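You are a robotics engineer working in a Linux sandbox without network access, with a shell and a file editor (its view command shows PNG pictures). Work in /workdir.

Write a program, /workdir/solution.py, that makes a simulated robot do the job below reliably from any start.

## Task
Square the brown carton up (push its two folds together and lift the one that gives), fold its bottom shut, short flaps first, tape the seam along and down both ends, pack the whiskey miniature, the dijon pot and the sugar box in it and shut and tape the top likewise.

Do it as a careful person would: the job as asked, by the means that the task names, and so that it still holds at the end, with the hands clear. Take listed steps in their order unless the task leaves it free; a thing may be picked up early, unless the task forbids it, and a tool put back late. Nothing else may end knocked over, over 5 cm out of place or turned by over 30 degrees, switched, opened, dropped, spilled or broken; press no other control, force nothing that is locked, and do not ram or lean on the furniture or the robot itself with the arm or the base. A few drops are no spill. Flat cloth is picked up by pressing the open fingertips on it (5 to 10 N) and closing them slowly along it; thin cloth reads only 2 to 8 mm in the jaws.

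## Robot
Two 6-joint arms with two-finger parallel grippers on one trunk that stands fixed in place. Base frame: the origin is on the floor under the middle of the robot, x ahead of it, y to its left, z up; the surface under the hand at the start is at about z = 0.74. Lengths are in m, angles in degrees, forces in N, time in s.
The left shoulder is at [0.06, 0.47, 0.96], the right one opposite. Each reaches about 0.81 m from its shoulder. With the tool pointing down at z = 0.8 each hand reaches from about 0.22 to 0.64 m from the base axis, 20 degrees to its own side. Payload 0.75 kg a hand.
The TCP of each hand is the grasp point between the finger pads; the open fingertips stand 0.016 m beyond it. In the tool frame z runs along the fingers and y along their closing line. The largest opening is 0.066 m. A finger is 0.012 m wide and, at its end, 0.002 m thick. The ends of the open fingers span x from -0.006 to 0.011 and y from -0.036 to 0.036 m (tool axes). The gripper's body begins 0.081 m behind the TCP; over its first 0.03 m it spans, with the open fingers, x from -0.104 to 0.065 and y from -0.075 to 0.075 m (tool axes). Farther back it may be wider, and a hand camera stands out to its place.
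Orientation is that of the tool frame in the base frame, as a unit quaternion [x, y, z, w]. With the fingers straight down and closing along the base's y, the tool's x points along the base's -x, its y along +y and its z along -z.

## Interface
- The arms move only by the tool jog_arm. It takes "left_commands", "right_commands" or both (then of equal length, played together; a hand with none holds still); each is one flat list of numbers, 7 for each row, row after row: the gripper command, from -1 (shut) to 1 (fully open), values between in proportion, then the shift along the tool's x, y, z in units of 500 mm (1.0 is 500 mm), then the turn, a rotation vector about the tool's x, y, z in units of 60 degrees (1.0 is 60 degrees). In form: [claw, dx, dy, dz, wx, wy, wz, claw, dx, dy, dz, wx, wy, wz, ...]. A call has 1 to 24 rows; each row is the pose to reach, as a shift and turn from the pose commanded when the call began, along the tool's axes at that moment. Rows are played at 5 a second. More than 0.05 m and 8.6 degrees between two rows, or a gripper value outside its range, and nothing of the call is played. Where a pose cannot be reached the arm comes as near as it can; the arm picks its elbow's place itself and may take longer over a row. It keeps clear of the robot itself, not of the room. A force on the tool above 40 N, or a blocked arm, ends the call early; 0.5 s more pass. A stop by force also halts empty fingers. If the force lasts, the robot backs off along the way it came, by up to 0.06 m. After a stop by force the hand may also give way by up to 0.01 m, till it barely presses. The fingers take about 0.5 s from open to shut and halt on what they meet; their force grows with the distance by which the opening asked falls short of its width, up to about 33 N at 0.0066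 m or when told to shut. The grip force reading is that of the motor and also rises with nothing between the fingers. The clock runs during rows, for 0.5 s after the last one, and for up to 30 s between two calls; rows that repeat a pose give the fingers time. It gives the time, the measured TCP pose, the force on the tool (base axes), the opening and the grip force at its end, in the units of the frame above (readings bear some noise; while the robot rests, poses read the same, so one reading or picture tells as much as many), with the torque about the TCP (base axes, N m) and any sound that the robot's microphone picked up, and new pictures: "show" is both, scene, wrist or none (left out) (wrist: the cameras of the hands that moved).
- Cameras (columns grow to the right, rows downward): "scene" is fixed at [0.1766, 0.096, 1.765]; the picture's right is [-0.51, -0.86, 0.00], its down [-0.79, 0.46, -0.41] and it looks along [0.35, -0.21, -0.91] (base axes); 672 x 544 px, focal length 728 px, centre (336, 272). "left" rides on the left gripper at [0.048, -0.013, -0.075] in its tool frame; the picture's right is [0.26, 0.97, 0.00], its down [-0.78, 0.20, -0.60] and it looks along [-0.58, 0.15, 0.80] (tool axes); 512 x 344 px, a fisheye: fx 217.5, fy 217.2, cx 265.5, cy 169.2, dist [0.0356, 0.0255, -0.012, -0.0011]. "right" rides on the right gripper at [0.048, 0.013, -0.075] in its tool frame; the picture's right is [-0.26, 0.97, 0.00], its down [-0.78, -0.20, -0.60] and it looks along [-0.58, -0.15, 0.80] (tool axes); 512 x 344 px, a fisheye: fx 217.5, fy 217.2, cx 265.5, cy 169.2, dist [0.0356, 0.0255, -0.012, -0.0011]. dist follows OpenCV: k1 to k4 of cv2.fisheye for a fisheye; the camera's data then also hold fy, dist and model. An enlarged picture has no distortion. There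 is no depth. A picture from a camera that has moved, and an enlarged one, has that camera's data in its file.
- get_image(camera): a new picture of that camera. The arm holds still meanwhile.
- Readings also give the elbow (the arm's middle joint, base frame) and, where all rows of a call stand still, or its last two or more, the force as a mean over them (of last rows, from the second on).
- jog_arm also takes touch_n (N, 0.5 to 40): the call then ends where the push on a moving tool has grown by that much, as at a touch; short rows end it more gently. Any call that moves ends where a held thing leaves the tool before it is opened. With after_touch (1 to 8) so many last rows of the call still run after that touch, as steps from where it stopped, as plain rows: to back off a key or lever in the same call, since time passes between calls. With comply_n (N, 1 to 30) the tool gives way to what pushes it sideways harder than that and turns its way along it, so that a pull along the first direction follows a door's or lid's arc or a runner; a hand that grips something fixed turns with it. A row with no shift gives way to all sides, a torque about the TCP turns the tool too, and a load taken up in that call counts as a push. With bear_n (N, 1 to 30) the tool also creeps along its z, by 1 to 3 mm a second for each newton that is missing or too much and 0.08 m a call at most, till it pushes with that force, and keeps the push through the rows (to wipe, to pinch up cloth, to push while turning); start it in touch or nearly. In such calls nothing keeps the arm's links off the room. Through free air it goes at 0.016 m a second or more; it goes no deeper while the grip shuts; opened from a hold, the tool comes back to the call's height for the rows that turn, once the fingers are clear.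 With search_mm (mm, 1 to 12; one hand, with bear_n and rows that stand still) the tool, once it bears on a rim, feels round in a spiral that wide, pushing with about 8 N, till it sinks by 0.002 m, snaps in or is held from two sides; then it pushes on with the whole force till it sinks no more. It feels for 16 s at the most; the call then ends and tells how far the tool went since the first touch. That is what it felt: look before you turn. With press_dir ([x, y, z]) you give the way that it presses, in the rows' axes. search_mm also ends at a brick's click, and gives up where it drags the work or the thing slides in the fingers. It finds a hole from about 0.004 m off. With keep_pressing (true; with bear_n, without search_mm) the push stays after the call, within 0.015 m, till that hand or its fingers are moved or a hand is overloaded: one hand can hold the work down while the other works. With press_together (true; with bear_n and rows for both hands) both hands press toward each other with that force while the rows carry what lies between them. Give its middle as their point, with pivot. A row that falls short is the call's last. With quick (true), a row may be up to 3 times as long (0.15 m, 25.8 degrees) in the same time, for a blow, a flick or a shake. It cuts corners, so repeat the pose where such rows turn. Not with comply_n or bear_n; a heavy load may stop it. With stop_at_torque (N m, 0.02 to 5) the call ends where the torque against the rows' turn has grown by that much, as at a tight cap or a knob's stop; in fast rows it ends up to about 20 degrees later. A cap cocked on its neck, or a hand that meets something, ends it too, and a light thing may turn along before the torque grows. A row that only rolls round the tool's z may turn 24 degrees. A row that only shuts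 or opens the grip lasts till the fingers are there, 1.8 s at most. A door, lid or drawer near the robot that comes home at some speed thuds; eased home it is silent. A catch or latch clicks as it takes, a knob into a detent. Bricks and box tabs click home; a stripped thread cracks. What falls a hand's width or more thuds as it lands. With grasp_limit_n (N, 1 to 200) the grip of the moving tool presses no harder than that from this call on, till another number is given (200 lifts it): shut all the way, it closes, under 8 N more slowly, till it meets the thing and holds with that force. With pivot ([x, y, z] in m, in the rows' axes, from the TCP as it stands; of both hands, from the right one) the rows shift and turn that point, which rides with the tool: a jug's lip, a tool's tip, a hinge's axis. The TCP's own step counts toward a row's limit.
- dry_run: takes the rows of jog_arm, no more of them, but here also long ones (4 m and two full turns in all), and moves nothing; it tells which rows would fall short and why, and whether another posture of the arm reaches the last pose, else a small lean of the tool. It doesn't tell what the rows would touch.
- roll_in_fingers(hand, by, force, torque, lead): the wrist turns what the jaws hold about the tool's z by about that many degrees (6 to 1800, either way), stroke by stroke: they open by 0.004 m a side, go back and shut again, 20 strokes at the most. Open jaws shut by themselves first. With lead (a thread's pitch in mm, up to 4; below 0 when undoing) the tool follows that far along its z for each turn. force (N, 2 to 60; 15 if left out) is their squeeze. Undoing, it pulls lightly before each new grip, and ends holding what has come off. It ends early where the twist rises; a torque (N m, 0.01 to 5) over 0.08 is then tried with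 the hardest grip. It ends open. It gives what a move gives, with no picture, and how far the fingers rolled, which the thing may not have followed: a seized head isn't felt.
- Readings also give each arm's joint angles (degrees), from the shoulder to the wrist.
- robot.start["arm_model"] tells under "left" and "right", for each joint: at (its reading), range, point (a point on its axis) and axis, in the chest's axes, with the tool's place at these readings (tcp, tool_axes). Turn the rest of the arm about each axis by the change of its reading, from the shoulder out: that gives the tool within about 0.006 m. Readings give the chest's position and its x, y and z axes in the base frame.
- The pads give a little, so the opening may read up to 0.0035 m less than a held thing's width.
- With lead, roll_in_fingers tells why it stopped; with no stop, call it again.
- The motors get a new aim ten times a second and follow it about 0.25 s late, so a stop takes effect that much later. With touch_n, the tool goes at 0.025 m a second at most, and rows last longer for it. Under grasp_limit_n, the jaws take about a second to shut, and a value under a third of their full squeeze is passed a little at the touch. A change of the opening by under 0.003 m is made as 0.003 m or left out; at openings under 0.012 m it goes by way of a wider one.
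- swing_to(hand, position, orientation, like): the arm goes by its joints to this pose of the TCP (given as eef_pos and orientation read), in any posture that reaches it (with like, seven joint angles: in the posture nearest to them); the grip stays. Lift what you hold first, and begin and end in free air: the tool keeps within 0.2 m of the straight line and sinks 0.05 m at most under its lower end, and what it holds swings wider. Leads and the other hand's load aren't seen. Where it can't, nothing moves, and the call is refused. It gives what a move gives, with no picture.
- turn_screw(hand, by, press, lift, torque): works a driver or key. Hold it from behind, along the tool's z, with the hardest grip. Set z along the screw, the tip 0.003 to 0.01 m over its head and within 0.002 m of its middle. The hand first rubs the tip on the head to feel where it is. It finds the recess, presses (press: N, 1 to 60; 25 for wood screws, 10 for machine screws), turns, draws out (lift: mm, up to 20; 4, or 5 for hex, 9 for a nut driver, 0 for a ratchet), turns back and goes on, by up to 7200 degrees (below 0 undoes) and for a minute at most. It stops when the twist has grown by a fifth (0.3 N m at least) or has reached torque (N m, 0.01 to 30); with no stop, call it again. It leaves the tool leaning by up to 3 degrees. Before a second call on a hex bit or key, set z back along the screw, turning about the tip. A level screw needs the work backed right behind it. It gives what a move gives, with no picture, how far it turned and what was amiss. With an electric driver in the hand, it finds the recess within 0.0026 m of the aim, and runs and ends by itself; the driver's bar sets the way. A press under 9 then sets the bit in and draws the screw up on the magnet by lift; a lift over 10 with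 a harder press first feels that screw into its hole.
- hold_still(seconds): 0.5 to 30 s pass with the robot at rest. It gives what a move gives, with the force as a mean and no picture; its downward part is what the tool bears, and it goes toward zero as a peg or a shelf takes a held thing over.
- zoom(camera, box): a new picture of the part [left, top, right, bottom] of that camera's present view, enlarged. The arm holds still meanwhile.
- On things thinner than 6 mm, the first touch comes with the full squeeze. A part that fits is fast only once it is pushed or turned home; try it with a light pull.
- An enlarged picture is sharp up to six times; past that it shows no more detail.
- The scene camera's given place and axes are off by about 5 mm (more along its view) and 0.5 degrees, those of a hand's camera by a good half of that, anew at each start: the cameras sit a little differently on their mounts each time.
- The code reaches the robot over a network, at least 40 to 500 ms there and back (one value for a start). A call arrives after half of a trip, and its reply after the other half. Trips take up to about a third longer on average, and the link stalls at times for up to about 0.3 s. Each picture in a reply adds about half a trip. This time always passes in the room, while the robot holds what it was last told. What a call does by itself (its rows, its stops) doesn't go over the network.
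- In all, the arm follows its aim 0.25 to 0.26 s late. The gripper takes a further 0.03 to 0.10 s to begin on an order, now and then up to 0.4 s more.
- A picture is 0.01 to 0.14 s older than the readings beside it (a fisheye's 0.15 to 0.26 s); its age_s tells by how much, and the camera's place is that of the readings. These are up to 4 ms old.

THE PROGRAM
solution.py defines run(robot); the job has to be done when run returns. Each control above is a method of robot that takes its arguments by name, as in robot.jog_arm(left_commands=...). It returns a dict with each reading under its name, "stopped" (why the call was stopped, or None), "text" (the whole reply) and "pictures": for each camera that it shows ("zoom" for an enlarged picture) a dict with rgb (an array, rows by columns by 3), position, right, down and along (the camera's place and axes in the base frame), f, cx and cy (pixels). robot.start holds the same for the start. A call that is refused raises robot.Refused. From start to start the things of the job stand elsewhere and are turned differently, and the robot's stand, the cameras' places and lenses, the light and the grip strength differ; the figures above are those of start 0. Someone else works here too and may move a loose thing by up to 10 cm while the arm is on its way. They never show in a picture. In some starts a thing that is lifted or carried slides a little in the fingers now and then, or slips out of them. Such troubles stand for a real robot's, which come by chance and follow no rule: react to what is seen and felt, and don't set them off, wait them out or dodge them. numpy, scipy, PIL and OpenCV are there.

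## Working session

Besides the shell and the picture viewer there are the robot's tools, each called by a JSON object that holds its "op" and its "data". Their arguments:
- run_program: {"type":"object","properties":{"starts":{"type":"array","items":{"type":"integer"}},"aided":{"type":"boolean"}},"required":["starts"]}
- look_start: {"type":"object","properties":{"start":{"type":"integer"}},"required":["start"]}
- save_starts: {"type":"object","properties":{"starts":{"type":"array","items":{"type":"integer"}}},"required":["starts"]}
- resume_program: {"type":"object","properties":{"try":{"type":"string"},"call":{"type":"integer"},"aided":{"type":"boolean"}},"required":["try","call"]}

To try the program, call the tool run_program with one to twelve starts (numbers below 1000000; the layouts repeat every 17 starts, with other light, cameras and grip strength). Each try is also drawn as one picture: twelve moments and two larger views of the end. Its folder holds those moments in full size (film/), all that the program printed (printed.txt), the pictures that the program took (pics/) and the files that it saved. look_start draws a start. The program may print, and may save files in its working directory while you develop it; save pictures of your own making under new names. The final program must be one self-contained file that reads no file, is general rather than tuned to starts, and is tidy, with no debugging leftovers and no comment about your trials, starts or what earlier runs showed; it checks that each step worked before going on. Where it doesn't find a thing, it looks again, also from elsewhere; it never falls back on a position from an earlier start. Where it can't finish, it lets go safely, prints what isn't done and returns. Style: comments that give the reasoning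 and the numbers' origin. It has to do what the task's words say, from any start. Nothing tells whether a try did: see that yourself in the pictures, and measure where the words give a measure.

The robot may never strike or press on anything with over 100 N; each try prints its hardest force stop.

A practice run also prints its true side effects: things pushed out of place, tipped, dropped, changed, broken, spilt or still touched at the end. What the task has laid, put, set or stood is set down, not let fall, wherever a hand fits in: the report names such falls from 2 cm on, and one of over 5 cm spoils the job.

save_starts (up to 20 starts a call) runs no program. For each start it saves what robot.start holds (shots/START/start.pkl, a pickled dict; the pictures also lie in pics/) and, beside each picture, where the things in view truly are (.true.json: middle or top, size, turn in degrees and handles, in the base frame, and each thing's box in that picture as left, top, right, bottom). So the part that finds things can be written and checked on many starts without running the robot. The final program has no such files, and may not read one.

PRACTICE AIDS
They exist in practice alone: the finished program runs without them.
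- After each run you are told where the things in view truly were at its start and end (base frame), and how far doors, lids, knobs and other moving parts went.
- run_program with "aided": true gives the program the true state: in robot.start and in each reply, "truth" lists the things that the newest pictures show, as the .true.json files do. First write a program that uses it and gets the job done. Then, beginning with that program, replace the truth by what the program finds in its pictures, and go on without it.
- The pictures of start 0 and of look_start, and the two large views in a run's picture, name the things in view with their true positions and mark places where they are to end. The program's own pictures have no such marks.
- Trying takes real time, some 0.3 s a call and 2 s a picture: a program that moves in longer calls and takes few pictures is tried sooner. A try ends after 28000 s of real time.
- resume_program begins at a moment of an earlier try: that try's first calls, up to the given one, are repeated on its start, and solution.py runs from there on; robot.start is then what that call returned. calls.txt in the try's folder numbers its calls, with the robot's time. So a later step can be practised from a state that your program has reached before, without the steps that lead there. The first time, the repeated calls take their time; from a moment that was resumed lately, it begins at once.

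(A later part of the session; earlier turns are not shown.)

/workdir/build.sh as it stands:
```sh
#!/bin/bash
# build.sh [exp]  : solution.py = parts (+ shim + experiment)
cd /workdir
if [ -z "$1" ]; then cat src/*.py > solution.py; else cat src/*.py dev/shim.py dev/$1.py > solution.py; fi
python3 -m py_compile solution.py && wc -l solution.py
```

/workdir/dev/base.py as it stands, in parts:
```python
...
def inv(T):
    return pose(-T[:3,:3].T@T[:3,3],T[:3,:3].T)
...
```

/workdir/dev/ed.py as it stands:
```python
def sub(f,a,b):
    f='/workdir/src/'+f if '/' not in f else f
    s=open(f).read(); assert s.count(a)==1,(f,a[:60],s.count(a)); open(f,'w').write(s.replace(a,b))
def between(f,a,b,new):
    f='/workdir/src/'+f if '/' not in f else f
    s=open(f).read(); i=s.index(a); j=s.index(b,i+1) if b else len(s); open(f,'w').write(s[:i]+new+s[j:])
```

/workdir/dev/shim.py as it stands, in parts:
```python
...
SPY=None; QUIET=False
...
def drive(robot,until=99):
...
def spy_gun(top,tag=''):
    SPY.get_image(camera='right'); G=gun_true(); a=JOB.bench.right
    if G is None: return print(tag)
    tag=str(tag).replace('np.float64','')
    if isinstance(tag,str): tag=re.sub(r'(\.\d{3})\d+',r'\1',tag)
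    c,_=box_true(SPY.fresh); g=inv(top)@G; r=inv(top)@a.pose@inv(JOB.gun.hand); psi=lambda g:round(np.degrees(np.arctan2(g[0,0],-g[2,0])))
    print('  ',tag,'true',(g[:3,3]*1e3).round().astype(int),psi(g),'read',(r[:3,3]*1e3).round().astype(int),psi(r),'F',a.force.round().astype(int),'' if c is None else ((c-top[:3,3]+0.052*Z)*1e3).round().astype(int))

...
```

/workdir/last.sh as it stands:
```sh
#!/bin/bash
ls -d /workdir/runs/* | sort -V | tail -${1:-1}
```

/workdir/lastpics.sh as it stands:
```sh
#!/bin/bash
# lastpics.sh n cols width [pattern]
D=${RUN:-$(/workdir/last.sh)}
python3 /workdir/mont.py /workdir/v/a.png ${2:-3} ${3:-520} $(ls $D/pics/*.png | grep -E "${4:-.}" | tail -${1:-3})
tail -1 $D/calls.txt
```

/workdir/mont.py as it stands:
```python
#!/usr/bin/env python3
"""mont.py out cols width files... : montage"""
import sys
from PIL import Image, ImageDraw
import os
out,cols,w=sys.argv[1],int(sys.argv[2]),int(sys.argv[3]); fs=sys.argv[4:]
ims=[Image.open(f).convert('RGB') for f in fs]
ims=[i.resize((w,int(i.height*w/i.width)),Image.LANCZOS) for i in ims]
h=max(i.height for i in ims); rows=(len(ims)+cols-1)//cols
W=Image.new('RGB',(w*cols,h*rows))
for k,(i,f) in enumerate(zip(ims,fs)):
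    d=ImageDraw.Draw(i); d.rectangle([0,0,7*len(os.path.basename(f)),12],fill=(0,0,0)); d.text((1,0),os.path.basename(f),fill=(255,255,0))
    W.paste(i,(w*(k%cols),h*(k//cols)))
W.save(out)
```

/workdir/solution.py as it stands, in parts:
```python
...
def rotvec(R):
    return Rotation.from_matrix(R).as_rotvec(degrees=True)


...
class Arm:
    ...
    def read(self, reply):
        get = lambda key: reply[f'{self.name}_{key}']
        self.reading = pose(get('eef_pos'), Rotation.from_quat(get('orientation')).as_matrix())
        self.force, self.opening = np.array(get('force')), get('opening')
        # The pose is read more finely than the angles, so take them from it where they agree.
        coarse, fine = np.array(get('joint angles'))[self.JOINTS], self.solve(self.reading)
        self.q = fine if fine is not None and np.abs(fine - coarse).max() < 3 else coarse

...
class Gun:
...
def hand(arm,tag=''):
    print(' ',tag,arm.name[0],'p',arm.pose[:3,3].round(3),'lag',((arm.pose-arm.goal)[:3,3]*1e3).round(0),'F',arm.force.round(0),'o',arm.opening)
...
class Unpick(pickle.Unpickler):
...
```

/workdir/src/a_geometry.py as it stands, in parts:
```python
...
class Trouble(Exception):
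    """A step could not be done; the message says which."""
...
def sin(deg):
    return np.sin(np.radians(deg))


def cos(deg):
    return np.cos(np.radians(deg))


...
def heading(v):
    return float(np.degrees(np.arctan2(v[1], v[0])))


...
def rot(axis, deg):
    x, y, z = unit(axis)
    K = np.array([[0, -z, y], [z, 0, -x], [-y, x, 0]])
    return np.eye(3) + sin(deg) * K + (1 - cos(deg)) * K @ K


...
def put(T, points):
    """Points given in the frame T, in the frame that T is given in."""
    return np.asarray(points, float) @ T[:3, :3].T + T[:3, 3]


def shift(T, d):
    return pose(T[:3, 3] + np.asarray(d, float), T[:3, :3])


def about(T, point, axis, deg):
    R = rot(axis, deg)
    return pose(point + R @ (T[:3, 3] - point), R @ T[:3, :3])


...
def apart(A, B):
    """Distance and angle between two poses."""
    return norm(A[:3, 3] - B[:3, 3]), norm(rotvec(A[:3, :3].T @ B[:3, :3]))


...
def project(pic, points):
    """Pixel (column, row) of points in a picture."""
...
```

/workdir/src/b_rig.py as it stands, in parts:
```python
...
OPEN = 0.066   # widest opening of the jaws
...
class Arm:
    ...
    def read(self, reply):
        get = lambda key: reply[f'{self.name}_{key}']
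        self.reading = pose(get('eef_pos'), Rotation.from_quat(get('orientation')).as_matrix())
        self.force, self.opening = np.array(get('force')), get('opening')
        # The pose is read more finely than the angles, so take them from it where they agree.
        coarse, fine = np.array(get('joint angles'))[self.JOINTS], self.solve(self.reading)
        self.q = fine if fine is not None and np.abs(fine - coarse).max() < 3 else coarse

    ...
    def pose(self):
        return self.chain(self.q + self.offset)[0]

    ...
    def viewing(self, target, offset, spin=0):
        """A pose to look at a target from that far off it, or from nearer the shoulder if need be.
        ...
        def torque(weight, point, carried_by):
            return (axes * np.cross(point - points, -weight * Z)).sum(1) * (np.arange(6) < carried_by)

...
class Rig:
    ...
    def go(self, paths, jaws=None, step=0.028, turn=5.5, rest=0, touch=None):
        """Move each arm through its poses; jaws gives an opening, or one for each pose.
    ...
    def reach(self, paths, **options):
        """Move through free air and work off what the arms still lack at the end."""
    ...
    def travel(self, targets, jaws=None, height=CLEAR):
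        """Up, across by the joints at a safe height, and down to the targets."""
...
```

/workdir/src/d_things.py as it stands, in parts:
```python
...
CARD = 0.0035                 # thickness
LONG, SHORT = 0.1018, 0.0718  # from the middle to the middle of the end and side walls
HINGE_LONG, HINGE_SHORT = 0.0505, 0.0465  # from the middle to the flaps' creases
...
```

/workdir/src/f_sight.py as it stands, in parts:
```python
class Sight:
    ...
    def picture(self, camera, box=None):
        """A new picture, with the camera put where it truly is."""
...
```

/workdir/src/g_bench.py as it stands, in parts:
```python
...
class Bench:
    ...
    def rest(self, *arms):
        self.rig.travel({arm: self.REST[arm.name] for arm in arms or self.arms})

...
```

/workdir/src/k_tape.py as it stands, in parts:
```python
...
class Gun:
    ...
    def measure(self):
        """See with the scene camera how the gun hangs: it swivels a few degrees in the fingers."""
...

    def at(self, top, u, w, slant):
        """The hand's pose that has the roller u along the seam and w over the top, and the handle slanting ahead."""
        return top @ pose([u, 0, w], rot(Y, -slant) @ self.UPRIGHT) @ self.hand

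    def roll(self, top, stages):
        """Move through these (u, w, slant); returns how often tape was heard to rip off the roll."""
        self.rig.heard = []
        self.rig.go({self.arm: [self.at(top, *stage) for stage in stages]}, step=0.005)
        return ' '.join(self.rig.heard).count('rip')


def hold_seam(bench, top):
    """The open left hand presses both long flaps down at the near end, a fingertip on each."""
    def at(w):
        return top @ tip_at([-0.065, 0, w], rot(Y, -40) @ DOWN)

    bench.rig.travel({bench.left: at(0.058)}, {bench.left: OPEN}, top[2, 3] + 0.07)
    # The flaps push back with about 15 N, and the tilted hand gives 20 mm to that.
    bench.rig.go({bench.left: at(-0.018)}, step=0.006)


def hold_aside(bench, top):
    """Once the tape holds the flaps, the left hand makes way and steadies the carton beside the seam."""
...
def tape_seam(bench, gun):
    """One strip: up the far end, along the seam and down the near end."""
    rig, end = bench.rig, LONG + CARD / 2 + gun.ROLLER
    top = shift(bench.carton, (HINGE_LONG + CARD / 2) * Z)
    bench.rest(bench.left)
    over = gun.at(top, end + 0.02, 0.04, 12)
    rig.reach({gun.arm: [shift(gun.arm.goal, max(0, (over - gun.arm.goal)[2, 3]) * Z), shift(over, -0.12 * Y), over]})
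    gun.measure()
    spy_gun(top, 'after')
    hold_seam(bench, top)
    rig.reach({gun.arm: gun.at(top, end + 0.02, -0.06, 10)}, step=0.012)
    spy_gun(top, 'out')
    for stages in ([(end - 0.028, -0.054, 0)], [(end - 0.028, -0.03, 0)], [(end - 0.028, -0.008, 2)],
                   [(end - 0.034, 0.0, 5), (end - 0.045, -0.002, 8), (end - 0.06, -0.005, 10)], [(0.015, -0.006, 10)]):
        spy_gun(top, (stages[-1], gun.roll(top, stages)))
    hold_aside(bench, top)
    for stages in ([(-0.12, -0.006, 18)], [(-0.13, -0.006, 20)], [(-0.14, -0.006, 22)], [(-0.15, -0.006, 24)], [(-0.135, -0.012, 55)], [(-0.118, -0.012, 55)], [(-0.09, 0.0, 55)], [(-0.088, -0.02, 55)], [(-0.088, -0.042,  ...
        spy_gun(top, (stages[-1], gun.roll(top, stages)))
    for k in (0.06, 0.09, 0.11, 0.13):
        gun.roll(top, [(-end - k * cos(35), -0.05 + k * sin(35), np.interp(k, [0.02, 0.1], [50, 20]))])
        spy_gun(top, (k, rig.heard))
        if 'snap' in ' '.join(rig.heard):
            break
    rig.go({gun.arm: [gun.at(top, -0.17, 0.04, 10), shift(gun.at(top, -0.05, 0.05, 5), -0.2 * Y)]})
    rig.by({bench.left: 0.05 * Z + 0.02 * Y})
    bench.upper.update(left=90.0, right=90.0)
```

```bash
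cd /workdir; cat > dev/ld.py <<'EOF'
import sys,glob,os,json
exec(open('/workdir/solution.py').read())
from PIL import Image
def job(k=-1,pat='*'):
    f=sorted(glob.glob('/workdir/state/job/'+pat),key=os.path.getmtime)[k]; print(f)
    return Unpick(open(f,'rb')).load()
def load(f):
    j=json.load(open(f[:-4]+'.json')); p={k:(np.array(v) if isinstance(v,list) else v) for k,v in j.items()}; p['rgb']=np.array(Image.open(f).convert('RGB')); return p
EOF
python3 - <<'EOF'
exec(open('/workdir/dev/ld.py').read())
for k in (-1,-2):
    J,i,n=job(k); D=J.gun.hand@inv(Gun.GRIP); print(i,n,rotvec(D[:3,:3]),(J.gun.hand-Gun.GRIP)[:3,3]*1e3, J.bench.right.offset,J.bench.right.opening)
EOF
cat runs/083_start19/pics/627_right.true.json 2>/dev/null | head -20; grep -n "gun_true" -A10 dev/base.py | head -30
```

```text
/workdir/state/job/861.2_0.3833_-0.2535.pkl
9 623 [ 0.664 -3.594  0.516] [ 1.764 -0.005 -0.591] [ 0.958  0.038 -0.072 -1.464 -1.7    0.442] 0.0216
/workdir/state/job/857.2_0.3834_-0.2528.pkl
9 617 [ 0.786 -3.533  0.536] [ 0.901 -0.12  -0.588] [ 0.958  0.038 -0.072 -1.464 -1.7    0.442] 0.0218
211:def gun_true(b,h='right',P=False):
212-    """roller frame in the world from the truth: x to the nose, y to the blade side, z along the roller"""
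213-    t=b.fresh.get('red tape gun')
214-    if t is None: return None
215-    c=np.array(t['centre']); d=c-np.array(t['handles'][0]); y=b.at(h)[:3,1]
216-    if y@d<0: y=-y
217-    n=unit(np.cross(d,y)); ex=rot(n,-np.degrees(np.arctan2(0.017,0.094)))@unit(d); R=np.column_stack([ex,np.cross(n,ex),n])
218-    G=pose(c+R@[0.1425,-0.0515,0],R)
219-    if P: print('   roller',G[:3,3].round(3),'nose',ex.round(2),'in tool',(inv(b.at(h))@G)[:3,3].round(3))
220-    return G
```

```bash
cd /workdir; grep -h "gripper_force" runs/03[5-9]_start5/printed.txt | head -3; cat > dev/exp.py <<'EOF'
def tape_seam(bench, gun):
    rig, end = bench.rig, LONG + CARD / 2 + gun.ROLLER
    top = shift(bench.carton, (HINGE_LONG + CARD / 2) * Z-0.004*X)
    bench.rest(bench.left)
    over = gun.at(top, end + 0.02, 0.04, 12)
    rig.reach({gun.arm: [shift(gun.arm.goal, max(0, (over - gun.arm.goal)[2, 3]) * Z), shift(over, -0.12 * Y), over]})
    gun.measure()
    hold_seam(bench, top)
    rig.reach({gun.arm: gun.at(top, end + 0.02, -0.06, 10)}, step=0.012)
    w=[-0.06,-0.025]
    def rep(tag):
        r=SPY.last; spy_gun(top,(tag,r['right_torque'][1],r['right_opening'],r['right_gripper_force']))
    gun.roll(top,[(end+0.02,-0.06,10)]); rep('free')
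    for press,psi in ((0.015,3),(0.025,0),(0.035,-3),(0.045,-6),(0.055,-9),(0.07,-12)):
        gun.roll(top,[(end-press,w[0],psi)]); n=gun.roll(top,[(end-press,w[1],psi)]); rep((press,n)); w=w[::-1]
        if n: break
    raise Trouble('x')
def run(robot): drive(robot,9)
EOF
./build.sh exp
```

```text
right_gripper_force: 33.1
1923 solution.py
```

{"op": "resume_program", "data": {"try": "081_start19", "call": 563, "aided": true}}

```text
start 19: the program ran to its end; ended at 824 s after 38 calls; force stops 0; side effects: parcel back bottom is still touched; parcel front bottom is still touched; parcel gun is still touched; parcel gun does not stay where it was left; picture: runs/084_start19/film.png
truly, at the start (base frame, m): brown carton middle [0.321, -0.087, 0.754], turned -90.0 degrees; whiskey miniature middle [0.225, 0.2, 0.792], turned -15.0 degrees; brown carton inside top [0.277, -0.087, 0.825], turned -90.0 degrees; dijon pot middle [0.394, 0.209, 0.785], turned -51.0 degrees; sugar box middle [0.505, 0.086, 0.791], turned -151.0 degrees; brown carton left wall middle [0.321, -0.057, 0.76], turned to 2.0 degrees (shut 90.0, open 0.0); brown carton left top flap middle [0.404, -0.056, 0.76], turned to 0.0 degrees (shut 90.0, open 0.0); brown carton front top flap middle [0.408, -0.087, 0.754], turned to 0.0 degrees (shut 90.0, open 0.0); grey packing board middle [0.347, -0.157, 0.746], turned -90.0 degrees; brown carton left bottom flap middle [0.239, -0.057, 0.76], turned to 0.0 degrees (shut 90.0, open 0.0); brown carton back wall middle [0.322, -0.227, 0.763], turned to 178.0 degrees (shut 90.0, open 0.0); brown carton front bottom flap middle [0.235, -0.087, 0.754], turned to 0.0 degrees (shut 90.0, open 0.0); brown carton back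 top flap middle [0.408, -0.226, 0.763], turned to 0.0 degrees (shut 90.0, open 0.0); brown carton back bottom flap middle [0.236, -0.227, 0.763], turned to 0.0 degrees (shut 90.0, open 0.0); carton leaflet middle [0.671, -0.151, 0.873], turned -88.0 degrees; red tape gun middle [0.347, -0.472, 0.781], turned 0.0 degrees
truly, at the end (base frame, m): brown carton middle [0.368, -0.122, 0.873], turned 3.0 degrees; whiskey miniature middle [0.313, 0.458, 0.78], turned -15.0 degrees; dijon pot middle [0.435, 0.456, 0.773], turned -51.0 degrees; sugar box middle [0.555, 0.452, 0.779], turned -141.0 degrees; brown carton left bottom flap middle [0.3, -0.055, 0.92], turned to 90.0 degrees (shut 90.0, open 0.0); brown carton left wall middle [0.264, -0.056, 0.873], turned to 88.5 degrees (shut 90.0, open 0.0); brown carton front bottom flap middle [0.366, -0.086, 0.926], turned to 86.3 degrees (shut 90.0, open 0.0); brown carton back bottom flap middle [0.365, -0.014, 0.924], turned to 90.3 degrees (shut 90.0, open 0.0); red tape gun middle [0.513, -0.043, 0.998], turned 20.0 degrees; brown carton back wall middle [0.363, 0.022, 0.873], turned to 91.5 degrees (shut 90.0, open 0.0); brown carton right bottom flap middle [0.432, -0.046, 0.92], turned to 90.0 degrees (shut 90.0, open 0.0); brown carton left top flap middle [0.264, -0.056, 0.791], turned to 0.0 degrees (shut 90.0, open 0.0); brown carton right wall middle [0.467, -0.044, 0.873], turned to 88.5 degrees (shut 90.0, open 0.0); brown carton front top flap middle [0.368, -0.121, 0.787], turned to 0.9 degrees (shut 90.0, open 0.0); brown carton back top flap middle [0.363, 0.021, 0.787], turned to 0.4 degrees (shut 90.0, open 0.0); grey packing board middle [0.347, -0.157, 0.746], turned -90.0 degrees
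truly, parts that move: brown carton left wall turns from 90 (shut) to 0 (open) degrees: 2 at the start, 2 to 88.8 on the way, 88.5 at the end; brown carton left top flap turns from 90 (shut) to 0 (open) degrees: 0 at the start, 0 to 0 on the way, 0 at the end; brown carton front top flap turns from 90 (shut) to 0 (open) degrees: 0 at the start, 0 to 1 on the way, 0.9 at the end; brown carton left bottom flap turns from 90 (shut) to 0 (open) degrees: 0 at the start, 0 to 90 on the way, 90 at the end; brown carton back wall turns from 90 (shut) to 0 (open) degrees: 178 at the start, 91.1 to 178 on the way, 91.5 at the end; brown carton front bottom flap turns from 90 (shut) to 0 (open) degrees: 0 at the start, 0 to 86.3 on the way, 86.3 at the end; brown carton back top flap turns from 90 (shut) to 0 (open) degrees: 0 at the start, 0 to 1.1 on the way, 0.4 at the end; brown carton back bottom flap turns from 90 (shut) to 0 (open) degrees: 0 at the start, 0 to 90.3 on the way, 90.3 at the end
gun q 0.54
   ('free', 0.07, 0.021, 25.2) true [133   1 -63] 10 read [135   0 -61] 10 F [12  6 -7] [ 1 -2  0]
   ((0.015, 0), -0.38, 0.021, 25.2) true [115   0 -28] 8 read [111  -3 -25] 5 F [  4   0 -10] [ 1 -2  0]
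   ((0.025, 0), -0.46, 0.022, 25.0) true [115  -1 -61] 7 read [102  -3 -56] 2 F [3 0 0] [ 0 -2  0]
   ((0.035, 0), -0.48, 0.023, 24.6) true [115   0 -32] 6 read [ 94  -3 -25] 0 F [  5   1 -11] [ 0 -2  0]
   ((0.045, 0), -0.62, 0.023, 24.8) true [116   2 -66] 6 read [ 85  -2 -57] -3 F [3 0 0] [ 0 -2  0]
   ((0.055, 0), -0.53, 0.024, 24.9) true [116   2 -38] 6 read [ 76  -2 -27] -6 F [  7   2 -10] [ 0 -2  0]
   ((0.07, 0), -0.82, 0.025, 25.1) true [114   4 -73] 7 read [ 62  -3 -58] -8 F [5 2 0] [ 0 -2  0]
TROUBLE in taping the bottom # 600 : x
   # 601 true [ 0.366 -0.05   0.873] yaw 3.4 err [ 4.  2. -1.] 0.3 backB=90 backT=0 backW=92 frontB=86 frontT=1 leftB=90 leftT=0 leftW=88 rightB=90 rightW=88
```

```bash
cd /workdir; cat > dev/exp.py <<'EOF'
def tape_seam(bench, gun):
    rig, end = bench.rig, LONG + CARD / 2 + gun.ROLLER; left=bench.left
    top = shift(bench.carton, (HINGE_LONG + CARD / 2) * Z-0.004*X)
    bench.rest(bench.left)
    over = gun.at(top, end + 0.02, 0.04, 12)
    rig.reach({gun.arm: [shift(gun.arm.goal, max(0, (over - gun.arm.goal)[2, 3]) * Z), shift(over, -0.12 * Y), over]})
    gun.measure()
    rig.reach({gun.arm:gun.at(top,0,0.09,0)})
    target=put(top,[0,0,0.12]); off=np.array([0,0.17,0]); rig.travel({left:left.viewing(target,off,-90)},{left:OPEN},top[2,3]+0.03)
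    pic=bench.sight.picture('left'); u=project(pic,target); bench.sight.picture('left',[u[0]-70,u[1]-55,u[0]+70,u[1]+55])
    bench.rest(left); rig.reach({gun.arm:over})
    hold_seam(bench, top)
    rig.reach({gun.arm: gun.at(top, end + 0.02, -0.06, 10)}, step=0.012)
    def rep(tag):
        r=SPY.last; spy_gun(top,(tag,r['right_torque'][1],r['right_opening']))
    for yaw,press,psi in ((4,0.035,-3),(-4,0.035,-3),(0,0.07,-12),(0,0.095,-18)):
        T=about(top,put(top,[end,0,0]),Z,yaw)
        gun.roll(T,[(end-press,-0.06,psi)]); n=gun.roll(T,[(end-press,-0.015,psi)]); rep((yaw,press,n))
        if n: break
    raise Trouble('x')
def run(robot): drive(robot,9)
EOF
./build.sh exp
```

```text
1926 solution.py
```

{"op": "resume_program", "data": {"try": "081_start19", "call": 563, "aided": true}}

```text
start 19: the program ran to its end; ended at 849 s after 49 calls; force stops 0; side effects: parcel back bottom is still touched; parcel front bottom is still touched; parcel gun is still touched; picture: runs/085_start19/film.png
truly, at the start (base frame, m): brown carton middle [0.321, -0.087, 0.754], turned -90.0 degrees; whiskey miniature middle [0.225, 0.2, 0.792], turned -15.0 degrees; brown carton inside top [0.277, -0.087, 0.825], turned -90.0 degrees; dijon pot middle [0.394, 0.209, 0.785], turned -51.0 degrees; sugar box middle [0.505, 0.086, 0.791], turned -151.0 degrees; brown carton left wall middle [0.321, -0.057, 0.76], turned to 2.0 degrees (shut 90.0, open 0.0); brown carton left top flap middle [0.404, -0.056, 0.76], turned to 0.0 degrees (shut 90.0, open 0.0); brown carton front top flap middle [0.408, -0.087, 0.754], turned to 0.0 degrees (shut 90.0, open 0.0); grey packing board middle [0.347, -0.157, 0.746], turned -90.0 degrees; brown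 carton left bottom flap middle [0.239, -0.057, 0.76], turned to 0.0 degrees (shut 90.0, open 0.0); brown carton back wall middle [0.322, -0.227, 0.763], turned to 178.0 degrees (shut 90.0, open 0.0); brown carton front bottom flap middle [0.235, -0.087, 0.754], turned to 0.0 degrees (shut 90.0, open 0.0); brown carton back top flap middle [0.408, -0.226, 0.763], turned to 0.0 degrees (shut 90.0, open 0.0); brown carton back bottom flap middle [0.236, -0.227, 0.763], turned to 0.0 degrees (shut 90.0, open 0.0); carton leaflet middle [0.671, -0.151, 0.873], turned -88.0 degrees; red tape gun middle [0.347, -0.472, 0.781], turned 0.0 degrees
truly, at the end (base frame, m): brown carton middle [0.323, -0.125, 0.873], turned 4.0 degrees; whiskey miniature middle [0.313, 0.458, 0.78], turned -15.0 degrees; brown carton inside top [0.318, -0.053, 0.918], turned 4.0 degrees; dijon pot middle [0.435, 0.456, 0.773], turned -51.0 degrees; sugar box middle [0.555, 0.452, 0.779], turned -141.0 degrees; brown carton left bottom flap middle [0.254, -0.058, 0.92], turned to 90.0 degrees (shut 90.0, open 0.0); brown carton front bottom flap middle [0.321, -0.089, 0.926], turned to 87.1 degrees (shut 90.0, open 0.0); brown carton back bottom flap middle [0.318, -0.017, 0.924], turned to 90.3 degrees (shut 90.0, open 0.0); red tape gun middle [0.495, -0.044, 1.03], turned 158.0 degrees; brown carton right bottom flap middle [0.385, -0.048, 0.92], turned to 90.0 degrees (shut 90.0, open 0.0); brown carton left wall middle [0.218, -0.06, 0.873], turned to 88.8 degrees (shut 90.0, open 0.0); brown carton back wall middle [0.316, 0.019, 0.873], turned to 91.2 degrees (shut 90.0, open 0.0); brown carton right wall middle [0.421, -0.046, 0.873], turned to 88.8 degrees (shut 90.0, open 0.0);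 brown carton front top flap middle [0.323, -0.124, 0.787], turned to 1.1 degrees (shut 90.0, open 0.0); brown carton back top flap middle [0.316, 0.019, 0.787], turned to 0.0 degrees (shut 90.0, open 0.0); brown carton right top flap middle [0.421, -0.046, 0.791], turned to 0.1 degrees (shut 90.0, open 0.0)
truly, parts that move: brown carton left wall turns from 90 (shut) to 0 (open) degrees: 2 at the start, 2 to 89.1 on the way, 88.8 at the end; brown carton left top flap turns from 90 (shut) to 0 (open) degrees: 0 at the start, 0 to 0 on the way, 0 at the end; brown carton front top flap turns from 90 (shut) to 0 (open) degrees: 0 at the start, 0 to 1.4 on the way, 1.1 at the end; brown carton left bottom flap turns from 90 (shut) to 0 (open) degrees: 0 at the start, 0 to 90 on the way, 90 at the end; brown carton back wall turns from 90 (shut) to 0 (open) degrees: 178 at the start, 90.9 to 178 on the way, 91.2 at the end; brown carton front bottom flap turns from 90 (shut) to 0 (open) degrees: 0 at the start, 0 to 87.1 on the way, 87.1 at the end; brown carton back top flap turns from 90 (shut) to 0 (open) degrees: 0 at the start, -0.2 to 1.1 on the way, 0 at the end; brown carton back bottom flap turns from 90 (shut) to 0 (open) degrees: 0 at the start, 0 to 90.3 on the way, 90.3 at the end
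gun q 0.53
   ((4, 0.035, 0), 0.12, 0.021) true [ 82  -3 -14] -2 read [ 84  -5 -13] -2 F [ 2  0 -9] [-46  -5   0]
   ((-4, 0.035, 0), 0.1, 0.021) true [ 81   3 -14] -2 read [ 82   3 -14] -2 F [  2   0 -10] [-46  -5   0]
   ((0, 0.07, 0), -0.46, 0.022) true [ 68   1 -22] -5 read [ 59  -4 -16] -9 F [  5   0 -10] [-46  -5   0]
   ((0, 0.095, 0), -0.64, 0.024) true [ 69   3 -34] -4 read [ 36  -4 -19] -14 F [  5   0 -11] [-46  -5   0]
TROUBLE in taping the bottom # 611 : x
   # 612 true [ 0.32  -0.053  0.873] yaw 3.9 err [50.  5. -1.] -0.3 backB=90 backT=0 backW=91 frontB=87 frontT=1 leftB=90 leftW=89 rightB=90 rightT=0 rightW=89
```

```bash
cd /workdir; ./lastpics.sh 1 1 700 'zoom'
```

```text
612 849.4 s get_image
```

View /workdir/v/a.png

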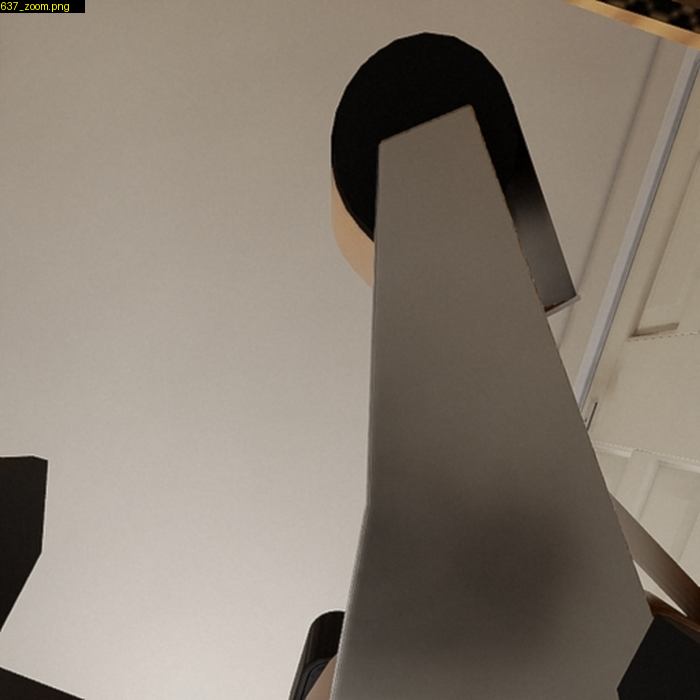

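```bash
cd /workdir; cat > dev/exp.py <<'EOF'
def tape_seam(bench, gun):
    rig, end = bench.rig, LONG + CARD / 2 + gun.ROLLER; left=bench.left
    top = shift(bench.carton, (HINGE_LONG + CARD / 2) * Z-0.004*X)
    bench.rest(bench.left)
    over = gun.at(top, end + 0.02, 0.04, 12)
    rig.reach({gun.arm: [shift(gun.arm.goal, max(0, (over - gun.arm.goal)[2, 3]) * Z), shift(over, -0.12 * Y), over]})
    gun.measure()
    hold_seam(bench, top)
    rig.reach({gun.arm: gun.at(top, end + 0.02, -0.06, 10)}, step=0.012)
    def rep(tag):
        r=SPY.last; spy_gun(top,(tag,r['right_torque'][1],r['right_opening']))
    def P(w,pry):
        T=gun.at(top,end-0.008,w,8); return about(T,T[:3,3],top[:3,1],pry)
    def mv(w,pry):
        rig.heard=[]; rig.go({gun.arm:P(w,pry)},step=0.005,turn=2); return ' '.join(rig.heard).count('rip')
    for pry in (20,26,32,38):
        mv(-0.06,pry); n=mv(-0.02,pry); rep((pry,n))
        if n: break
    for pry in (20,14,8,4):
        if not n: break
        a=mv(-0.02,pry); b=mv(-0.06,pry); n=mv(-0.02,pry); rep((pry,a,b,n))
    raise Trouble('x')
def run(robot): drive(robot,9)
EOF
./build.sh exp
```

```text
1928 solution.py
```

{"op": "resume_program", "data": {"try": "081_start19", "call": 563, "aided": true}}

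```text
start 19: the program ran to its end; ended at 823 s after 30 calls; force stops 0; side effects: parcel back bottom is still touched; parcel front bottom is still touched; parcel gun is still touched; picture: runs/086_start19/film.png
truly, at the start (base frame, m): brown carton middle [0.321, -0.087, 0.754], turned -90.0 degrees; whiskey miniature middle [0.225, 0.2, 0.792], turned -15.0 degrees; brown carton inside top [0.277, -0.087, 0.825], turned -90.0 degrees; dijon pot middle [0.394, 0.209, 0.785], turned -51.0 degrees; sugar box middle [0.505, 0.086, 0.791], turned -151.0 degrees; brown carton left wall middle [0.321, -0.057, 0.76], turned to 2.0 degrees (shut 90.0, open 0.0); brown carton left top flap middle [0.404, -0.056, 0.76], turned to 0.0 degrees (shut 90.0, open 0.0); brown carton front top flap middle [0.408, -0.087, 0.754], turned to 0.0 degrees (shut 90.0, open 0.0); grey packing board middle [0.347, -0.157, 0.746], turned -90.0 degrees; brown carton left bottom flap middle [0.239, -0.057, 0.76], turned to 0.0 degrees (shut 90.0, open 0.0); brown carton back wall middle [0.322, -0.227, 0.763], turned to 178.0 degrees (shut 90.0, open 0.0); brown carton front bottom flap middle [0.235, -0.087, 0.754], turned to 0.0 degrees (shut 90.0, open 0.0); brown carton back top flap middle [0.408, -0.226, 0.763], turned to 0.0 degrees (shut 90.0, open 0.0); brown carton back bottom flap middle [0.236, -0.227, 0.763], turned to 0.0 degrees (shut 90.0, open 0.0); carton leaflet middle [0.671, -0.151, 0.873], turned -88.0 degrees; red tape gun middle [0.347, -0.472, 0.781], turned 0.0 degrees
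truly, at the end (base frame, m): brown carton middle [0.368, -0.122, 0.873], turned 3.0 degrees; whiskey miniature middle [0.313, 0.458, 0.78], turned -15.0 degrees; dijon pot middle [0.435, 0.456, 0.773], turned -51.0 degrees; sugar box middle [0.555, 0.452, 0.779], turned -141.0 degrees; brown carton left bottom flap middle [0.299, -0.055, 0.92], turned to 90.0 degrees (shut 90.0, open 0.0); brown carton left wall middle [0.264, -0.056, 0.873], turned to 88.6 degrees (shut 90.0, open 0.0); brown carton front bottom flap middle [0.366, -0.086, 0.926], turned to 86.7 degrees (shut 90.0, open 0.0); brown carton back bottom flap middle [0.365, -0.014, 0.924], turned to 90.3 degrees (shut 90.0, open 0.0); red tape gun middle [0.507, -0.042, 1.047], turned 17.0 degrees; brown carton back wall middle [0.363, 0.022, 0.873], turned to 91.4 degrees (shut 90.0, open 0.0); brown carton right bottom flap middle [0.431, -0.046, 0.92], turned to 90.0 degrees (shut 90.0, open 0.0); brown carton left top flap middle [0.264, -0.056, 0.791], turned to 0.0 degrees (shut 90.0, open 0.0); brown carton back top flap middle [0.363, 0.021, 0.787], turned to 0.6 degrees (shut 90.0, open 0.0); brown carton right wall middle [0.467, -0.044, 0.873], turned to 88.6 degrees (shut 90.0, open 0.0); grey packing board middle [0.347, -0.157, 0.746], turned -90.0 degrees; brown carton right top flap middle [0.467, -0.044, 0.791], turned to 0.1 degrees (shut 90.0, open 0.0)
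truly, parts that move: brown carton left wall turns from 90 (shut) to 0 (open) degrees: 2 at the start, 2 to 88.9 on the way, 88.6 at the end; brown carton left top flap turns from 90 (shut) to 0 (open) degrees: 0 at the start, 0 to 0 on the way, 0 at the end; brown carton front top flap turns from 90 (shut) to 0 (open) degrees: 0 at the start, 0 to 0 on the way, 0 at the end; brown carton left bottom flap turns from 90 (shut) to 0 (open) degrees: 0 at the start, 0 to 90 on the way, 90 at the end; brown carton back wall turns from 90 (shut) to 0 (open) degrees: 178 at the start, 91.1 to 178 on the way, 91.4 at the end; brown carton front bottom flap turns from 90 (shut) to 0 (open) degrees: 0 at the start, 0 to 86.7 on the way, 86.7 at the end; brown carton back top flap turns from 90 (shut) to 0 (open) degrees: 0 at the start, 0 to 1.1 on the way, 0.6 at the end; brown carton back bottom flap turns from 90 (shut) to 0 (open) degrees: 0 at the start, 0 to 90.3 on the way, 90.3 at the end
gun q 0.54
   ((20, 1), -0.78, 0.026) true [114  -1 -28] 9 read [ 57  -5 -13] -8 F [  5  -1 -10] [ 0 -2  0]
   ((20, 0, 1, 1), -0.71, 0.026) true [114   0 -27] 9 read [ 56  -4 -12] -9 F [  6  -1 -11] [ 0 -2  0]
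   ((14, 0, 0, 0), -0.3, 0.024) true [114   4 -26] 10 read [ 68  -3 -16] -4 F [  3   0 -10] [ 0 -2  0]
TROUBLE in taping the bottom # 592 : x
   # 593 true [ 0.366 -0.05   0.873] yaw 3.4 err [ 4.  2. -1.] 0.3 backB=90 backT=1 backW=91 frontB=87 leftB=90 leftT=0 leftW=89 rightB=90 rightT=0 rightW=89
```

```bash
cd /workdir
cat > /tmp/e.py <<'EOF'
import sys; sys.path.insert(0,'/workdir/dev')
from ed import *
sub('b_rig.py',"self.force, self.opening = np.array(get('force')), get('opening')","self.force, self.torque, self.opening = np.array(get('force')), np.array(get('torque')), get('opening')")
between('k_tape.py','    def at(self, top','def hold_seam','''    def at(self, top, u, w, slant, pry=0):
        """The hand's pose that has the roller u along the seam and w over the top, the handle slanting ahead.

        The roller is pressed sideways by turning the hand on by pry, which forces the jaws apart.
        """
        T = top @ pose([u, 0, w], rot(Y, -slant) @ self.UPRIGHT) @ self.hand
        return about(T, T[:3, 3], top[:3, 1], pry)

    def roll(self, top, stages):
        """Move through these (u, w, slant, pry); returns how often tape was heard to rip off the roll."""
        self.rig.heard = []
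        self.rig.go({self.arm: [self.at(top, *stage) for stage in stages]}, step=0.005, turn=2.5)
        return ' '.join(self.rig.heard).count('rip')

    def press(self, top, u, w, slant, way, torque):
        """Pry the roller against an end wall till the twist has grown by torque; returns the angle."""
        free = self.arm.torque
        for pry in way * np.arange(14, 36, 3):
            self.roll(top, [(u, w, slant, pry)])
            print(pry,round((self.arm.torque - free) @ top[:3, 1],2),end=';')
            if abs((self.arm.torque - free) @ top[:3, 1]) > torque:
                break
        return pry


''')
between('k_tape.py','    rig.reach({gun.arm: gun.at(top, end + 0.02, -0.06, 10)}','    rig.go({gun.arm: [gun.at(top, -0.17','''    rig.reach({gun.arm: gun.at(top, end + 0.02, -0.056, 10)}, step=0.012)
    def R(*stages):
        n=gun.roll(top,stages); spy_gun(top,(stages[-1],n,rig.right.torque[1],rig.right.opening))
    gun.roll(top, [(end + 0.02, -0.056, 10)])
    pry = gun.press(top, end - 0.008, -0.054, 8, 1, 1.1)
    R((end - 0.008, -0.004, 8, pry))
    R((end - 0.01, 0.009, 8, pry), (end - 0.022, 0.009, 9, pry - 4))
    R((end - 0.036, -0.004, 10, pry - 9))
    R((end - 0.06, -0.005, 10, 12), (0.025, -0.005, 10, 10))
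    hold_aside(bench, top)
    R((-0.09, -0.005, 14, 8))
    R((-end - 0.015, -0.005, 18, 6))
    R((-end + 0.006, -0.012, 50, 9))
    pry = gun.press(top, -end + 0.006, -0.012, 50, -1, 0.9)
    R((-end + 0.006, -0.012, 50, pry))
    R((-end + 0.006, -0.056, 50, pry))
    R((-end + 0.006, -0.056, 50, 5))
    for k in (0.06, 0.09, 0.11, 0.13):
        R((-end - k * cos(35), -0.05 + k * sin(35), np.interp(k, [0.02, 0.1], [50, 20])))
        if 'snap' in ' '.join(rig.heard):
            break
''')
EOF
python3 /tmp/e.py; cat > dev/exp.py <<'EOF'
def look_ends(bench):
    top = shift(bench.carton, (HINGE_LONG + CARD / 2) * Z); left=bench.left
    for end in (1,-1):
        target=put(top,[end*LONG,0,-0.025]); off=np.array([0.08*end,0.15,0.07])
        V=left.viewing(target,off,heading(-off))
        bench.rig.travel({left:V},{left:OPEN},top[2,3]+0.03); pic=bench.sight.picture('left'); u=project(pic,target)
        bench.sight.picture('left',[u[0]-70,u[1]-50,u[0]+70,u[1]+50])
def run(robot): drive(robot,9) and look_ends(JOB.bench)
EOF
./build.sh exp
```

```text
1935 solution.py
```

{"op": "resume_program", "data": {"try": "081_start19", "call": 563, "aided": true}}

```text
start 19: the program ran to its end; ended at 883 s after 71 calls; force stops 0; side effects: parcel gun is still touched; picture: runs/087_start19/film.png
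truly, at the start (base frame, m): brown carton middle [0.321, -0.087, 0.754], turned -90.0 degrees; whiskey miniature middle [0.225, 0.2, 0.792], turned -15.0 degrees; brown carton inside top [0.277, -0.087, 0.825], turned -90.0 degrees; dijon pot middle [0.394, 0.209, 0.785], turned -51.0 degrees; sugar box middle [0.505, 0.086, 0.791], turned -151.0 degrees; brown carton left wall middle [0.321, -0.057, 0.76], turned to 2.0 degrees (shut 90.0, open 0.0); brown carton left top flap middle [0.404, -0.056, 0.76], turned to 0.0 degrees (shut 90.0, open 0.0); brown carton front top flap middle [0.408, -0.087, 0.754], turned to 0.0 degrees (shut 90.0, open 0.0); grey packing board middle [0.347, -0.157, 0.746], turned -90.0 degrees; brown carton left bottom flap middle [0.239, -0.057, 0.76], turned to 0.0 degrees (shut 90.0, open 0.0); brown carton back wall middle [0.322, -0.227, 0.763], turned to 178.0 degrees (shut 90.0, open 0.0); brown carton front bottom flap middle [0.235, -0.087, 0.754], turned to 0.0 degrees (shut 90.0, open 0.0); brown carton back top flap middle [0.408, -0.226, 0.763], turned to 0.0 degrees (shut 90.0, open 0.0); brown carton back bottom flap middle [0.236, -0.227, 0.763], turned to 0.0 degrees (shut 90.0, open 0.0); carton leaflet middle [0.671, -0.151, 0.873], turned -88.0 degrees; red tape gun middle [0.347, -0.472, 0.781], turned 0.0 degrees
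truly, at the end (base frame, m): brown carton middle [0.285, -0.122, 0.873], turned 4.0 degrees; whiskey miniature middle [0.313, 0.458, 0.78], turned -15.0 degrees; brown carton inside top [0.28, -0.05, 0.918], turned 4.0 degrees; dijon pot middle [0.435, 0.456, 0.773], turned -51.0 degrees; sugar box middle [0.555, 0.452, 0.779], turned -141.0 degrees; brown carton back bottom flap middle [0.28, -0.014, 0.924], turned to 89.8 degrees (shut 90.0, open 0.0); brown carton left bottom flap middle [0.216, -0.056, 0.92], turned to 89.9 degrees (shut 90.0, open 0.0); brown carton front bottom flap middle [0.283, -0.086, 0.924], turned to 90.2 degrees (shut 90.0, open 0.0); brown carton back wall middle [0.278, 0.022, 0.873], turned to 91.3 degrees (shut 90.0, open 0.0); red tape gun middle [0.355, -0.253, 1.098], turned 7.0 degrees; brown carton left wall middle [0.18, -0.057, 0.873], turned to 88.7 degrees (shut 90.0, open 0.0); brown carton right bottom flap middle [0.348, -0.045, 0.92], turned to 89.9 degrees (shut 90.0, open 0.0); brown carton right wall middle [0.383, -0.043, 0.873], turned to 88.7 degrees (shut 90.0, open 0.0); brown carton back top flap middle [0.278, 0.021, 0.787], turned to 0.3 degrees (shut 90.0, open 0.0); brown carton left top flap middle [0.18, -0.057, 0.791], turned to 0.4 degrees (shut 90.0, open 0.0); brown carton front top flap middle [0.285, -0.122, 0.787], turned to 0.3 degrees (shut 90.0, open 0.0)
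truly, parts that move: brown carton left wall turns from 90 (shut) to 0 (open) degrees: 2 at the start, 2 to 88.9 on the way, 88.7 at the end; brown carton left top flap turns from 90 (shut) to 0 (open) degrees: 0 at the start, 0 to 0.4 on the way, 0.4 at the end; brown carton front top flap turns from 90 (shut) to 0 (open) degrees: 0 at the start, 0 to 0.3 on the way, 0.3 at the end; brown carton left bottom flap turns from 90 (shut) to 0 (open) degrees: 0 at the start, 0 to 90 on the way, 89.9 at the end; brown carton back wall turns from 90 (shut) to 0 (open) degrees: 178 at the start, 91.1 to 178 on the way, 91.3 at the end; brown carton front bottom flap turns from 90 (shut) to 0 (open) degrees: 0 at the start, 0 to 90.3 on the way, 90.2 at the end; brown carton back top flap turns from 90 (shut) to 0 (open) degrees: 0 at the start, -0.2 to 1.1 on the way, 0.3 at the end; brown carton back bottom flap turns from 90 (shut) to 0 (open) degrees: 0 at the start, 0 to 90.3 on the way, 89.8 at the end
gun q 0.54
   after true [129   8  41] 12 read [132  10  41] 11 F [16  8 -3] [-4 -1  0]
14 -0.92;17 -0.87;20 -0.98;23 -1.06;26 -1.23;   ((0.107, -0.004, 8, np.int64(26)), 2, (-0.92), 0.027) true [110  -2 -12] 8 read [41 -6 10] -14 F [  6   1 -11] [-4 -3  0]
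   ((0.093, 0.009, 9, np.int64(22)), 1, (-0.58), 0.027) true [102   2   8] 11 read [31 -4 26] -10 F [17  6 -1] [-5 -3  0]
   ((0.079, -0.004, 10, np.int64(17)), 0, (-0.42), 0.027) true [105   4   5] 17 read [32 -1 15] -4 F [13  5  1] [-5 -3  0]
   ((0.025, -0.005, 10, 10), 0, (-1.3), 0.029) true [101   0   8] 29 read [17 -5  3] 6 F [17  4 -2] [-5 -3  0]
   ((-0.09, -0.005, 14, 8), 2, (-0.56), 0.028) true [-21  10  13] 33 read [-106    3    8] 10 F [8 4 4] [-93  -7   0]
   ((-0.130, -0.005, 18, 6), 2, (-0.37), 0.028) true [-64   8  13] 37 read [-144    4    2] 14 F [7 5 1] [-93  -7   0]
   ((-0.109, -0.012, 50, 9), 0, (-0.51), 0.026) true [-73   9  13] 61 read [-128    5  -23] 44 F [1 0 5] [-92  -7   0]
-14 0.87;-17 1.04;   ((-0.109, -0.012, 50, np.int64(-17)), 0, (0.52), 0.021) true [-59   5  19] 66 read [-73   1  25] 66 F [-2  1  3] [-92  -7   0]
   ((-0.109, -0.056, 50, np.int64(-17)), 1, (-0.62), 0.022) true [-47   6  11] 74 read [-66   6   3] 70 F [-2  1  8] [-92  -7   0]
   ((-0.109, -0.056, 50, 5), 0, (-1.23), 0.027) true [-45   7  12] 72 read [-106    7  -41] 51 F [-1 -1 -3] [-92  -7   0]
   (((-0.164), (-0.015), (35.0)), 1, (-0.3), 0.025) true [-100    6   13] 53 read [-159    4   -8] 37 F [ 2  2 -7] [-92  -7   0]
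   (((-0.189), (0.001), (23.750)), 1, (-0.16), 0.025) true [-128    6   11] 39 read [-183    5    8] 26 F [ 2  2 -7] [-92  -7   0]
D8#618
```

```bash
cd /workdir; ./lastpics.sh 2 2 450 'zoom'
```

```text
634 883.3 s zoom
```

View /workdir/v/a.png

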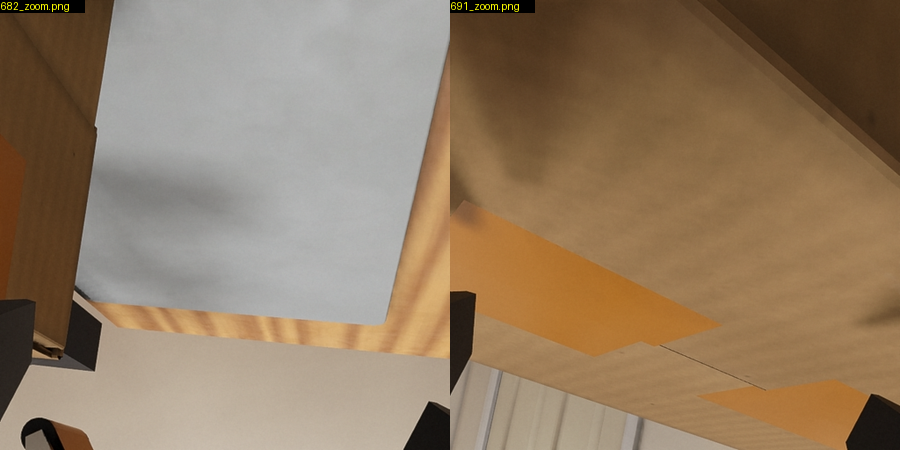

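```bash
cd /workdir; ls runs/087_start19/film | tr '\n' ' '; ls runs/087_start19/pics | tail -8 | tr '\n' ' '; python3 mont.py v/a.png 2 600 $(ls runs/087_start19/pics/*left.png | tail -2)  $(ls runs/087_start19/film/*.png | tail -2)
```

```text
00_774s.png 01_774s.png 02_787s.png 03_787s.png 04_787s.png 05_832s.png 06_832s.png 07_877s.png 08_877s.png 09_877s.png 10_883s.png 11_883s.png 681_left.json 681_left.png 682_zoom.json 682_zoom.png 690_left.json 690_left.png 691_zoom.json 691_zoom.png 
```

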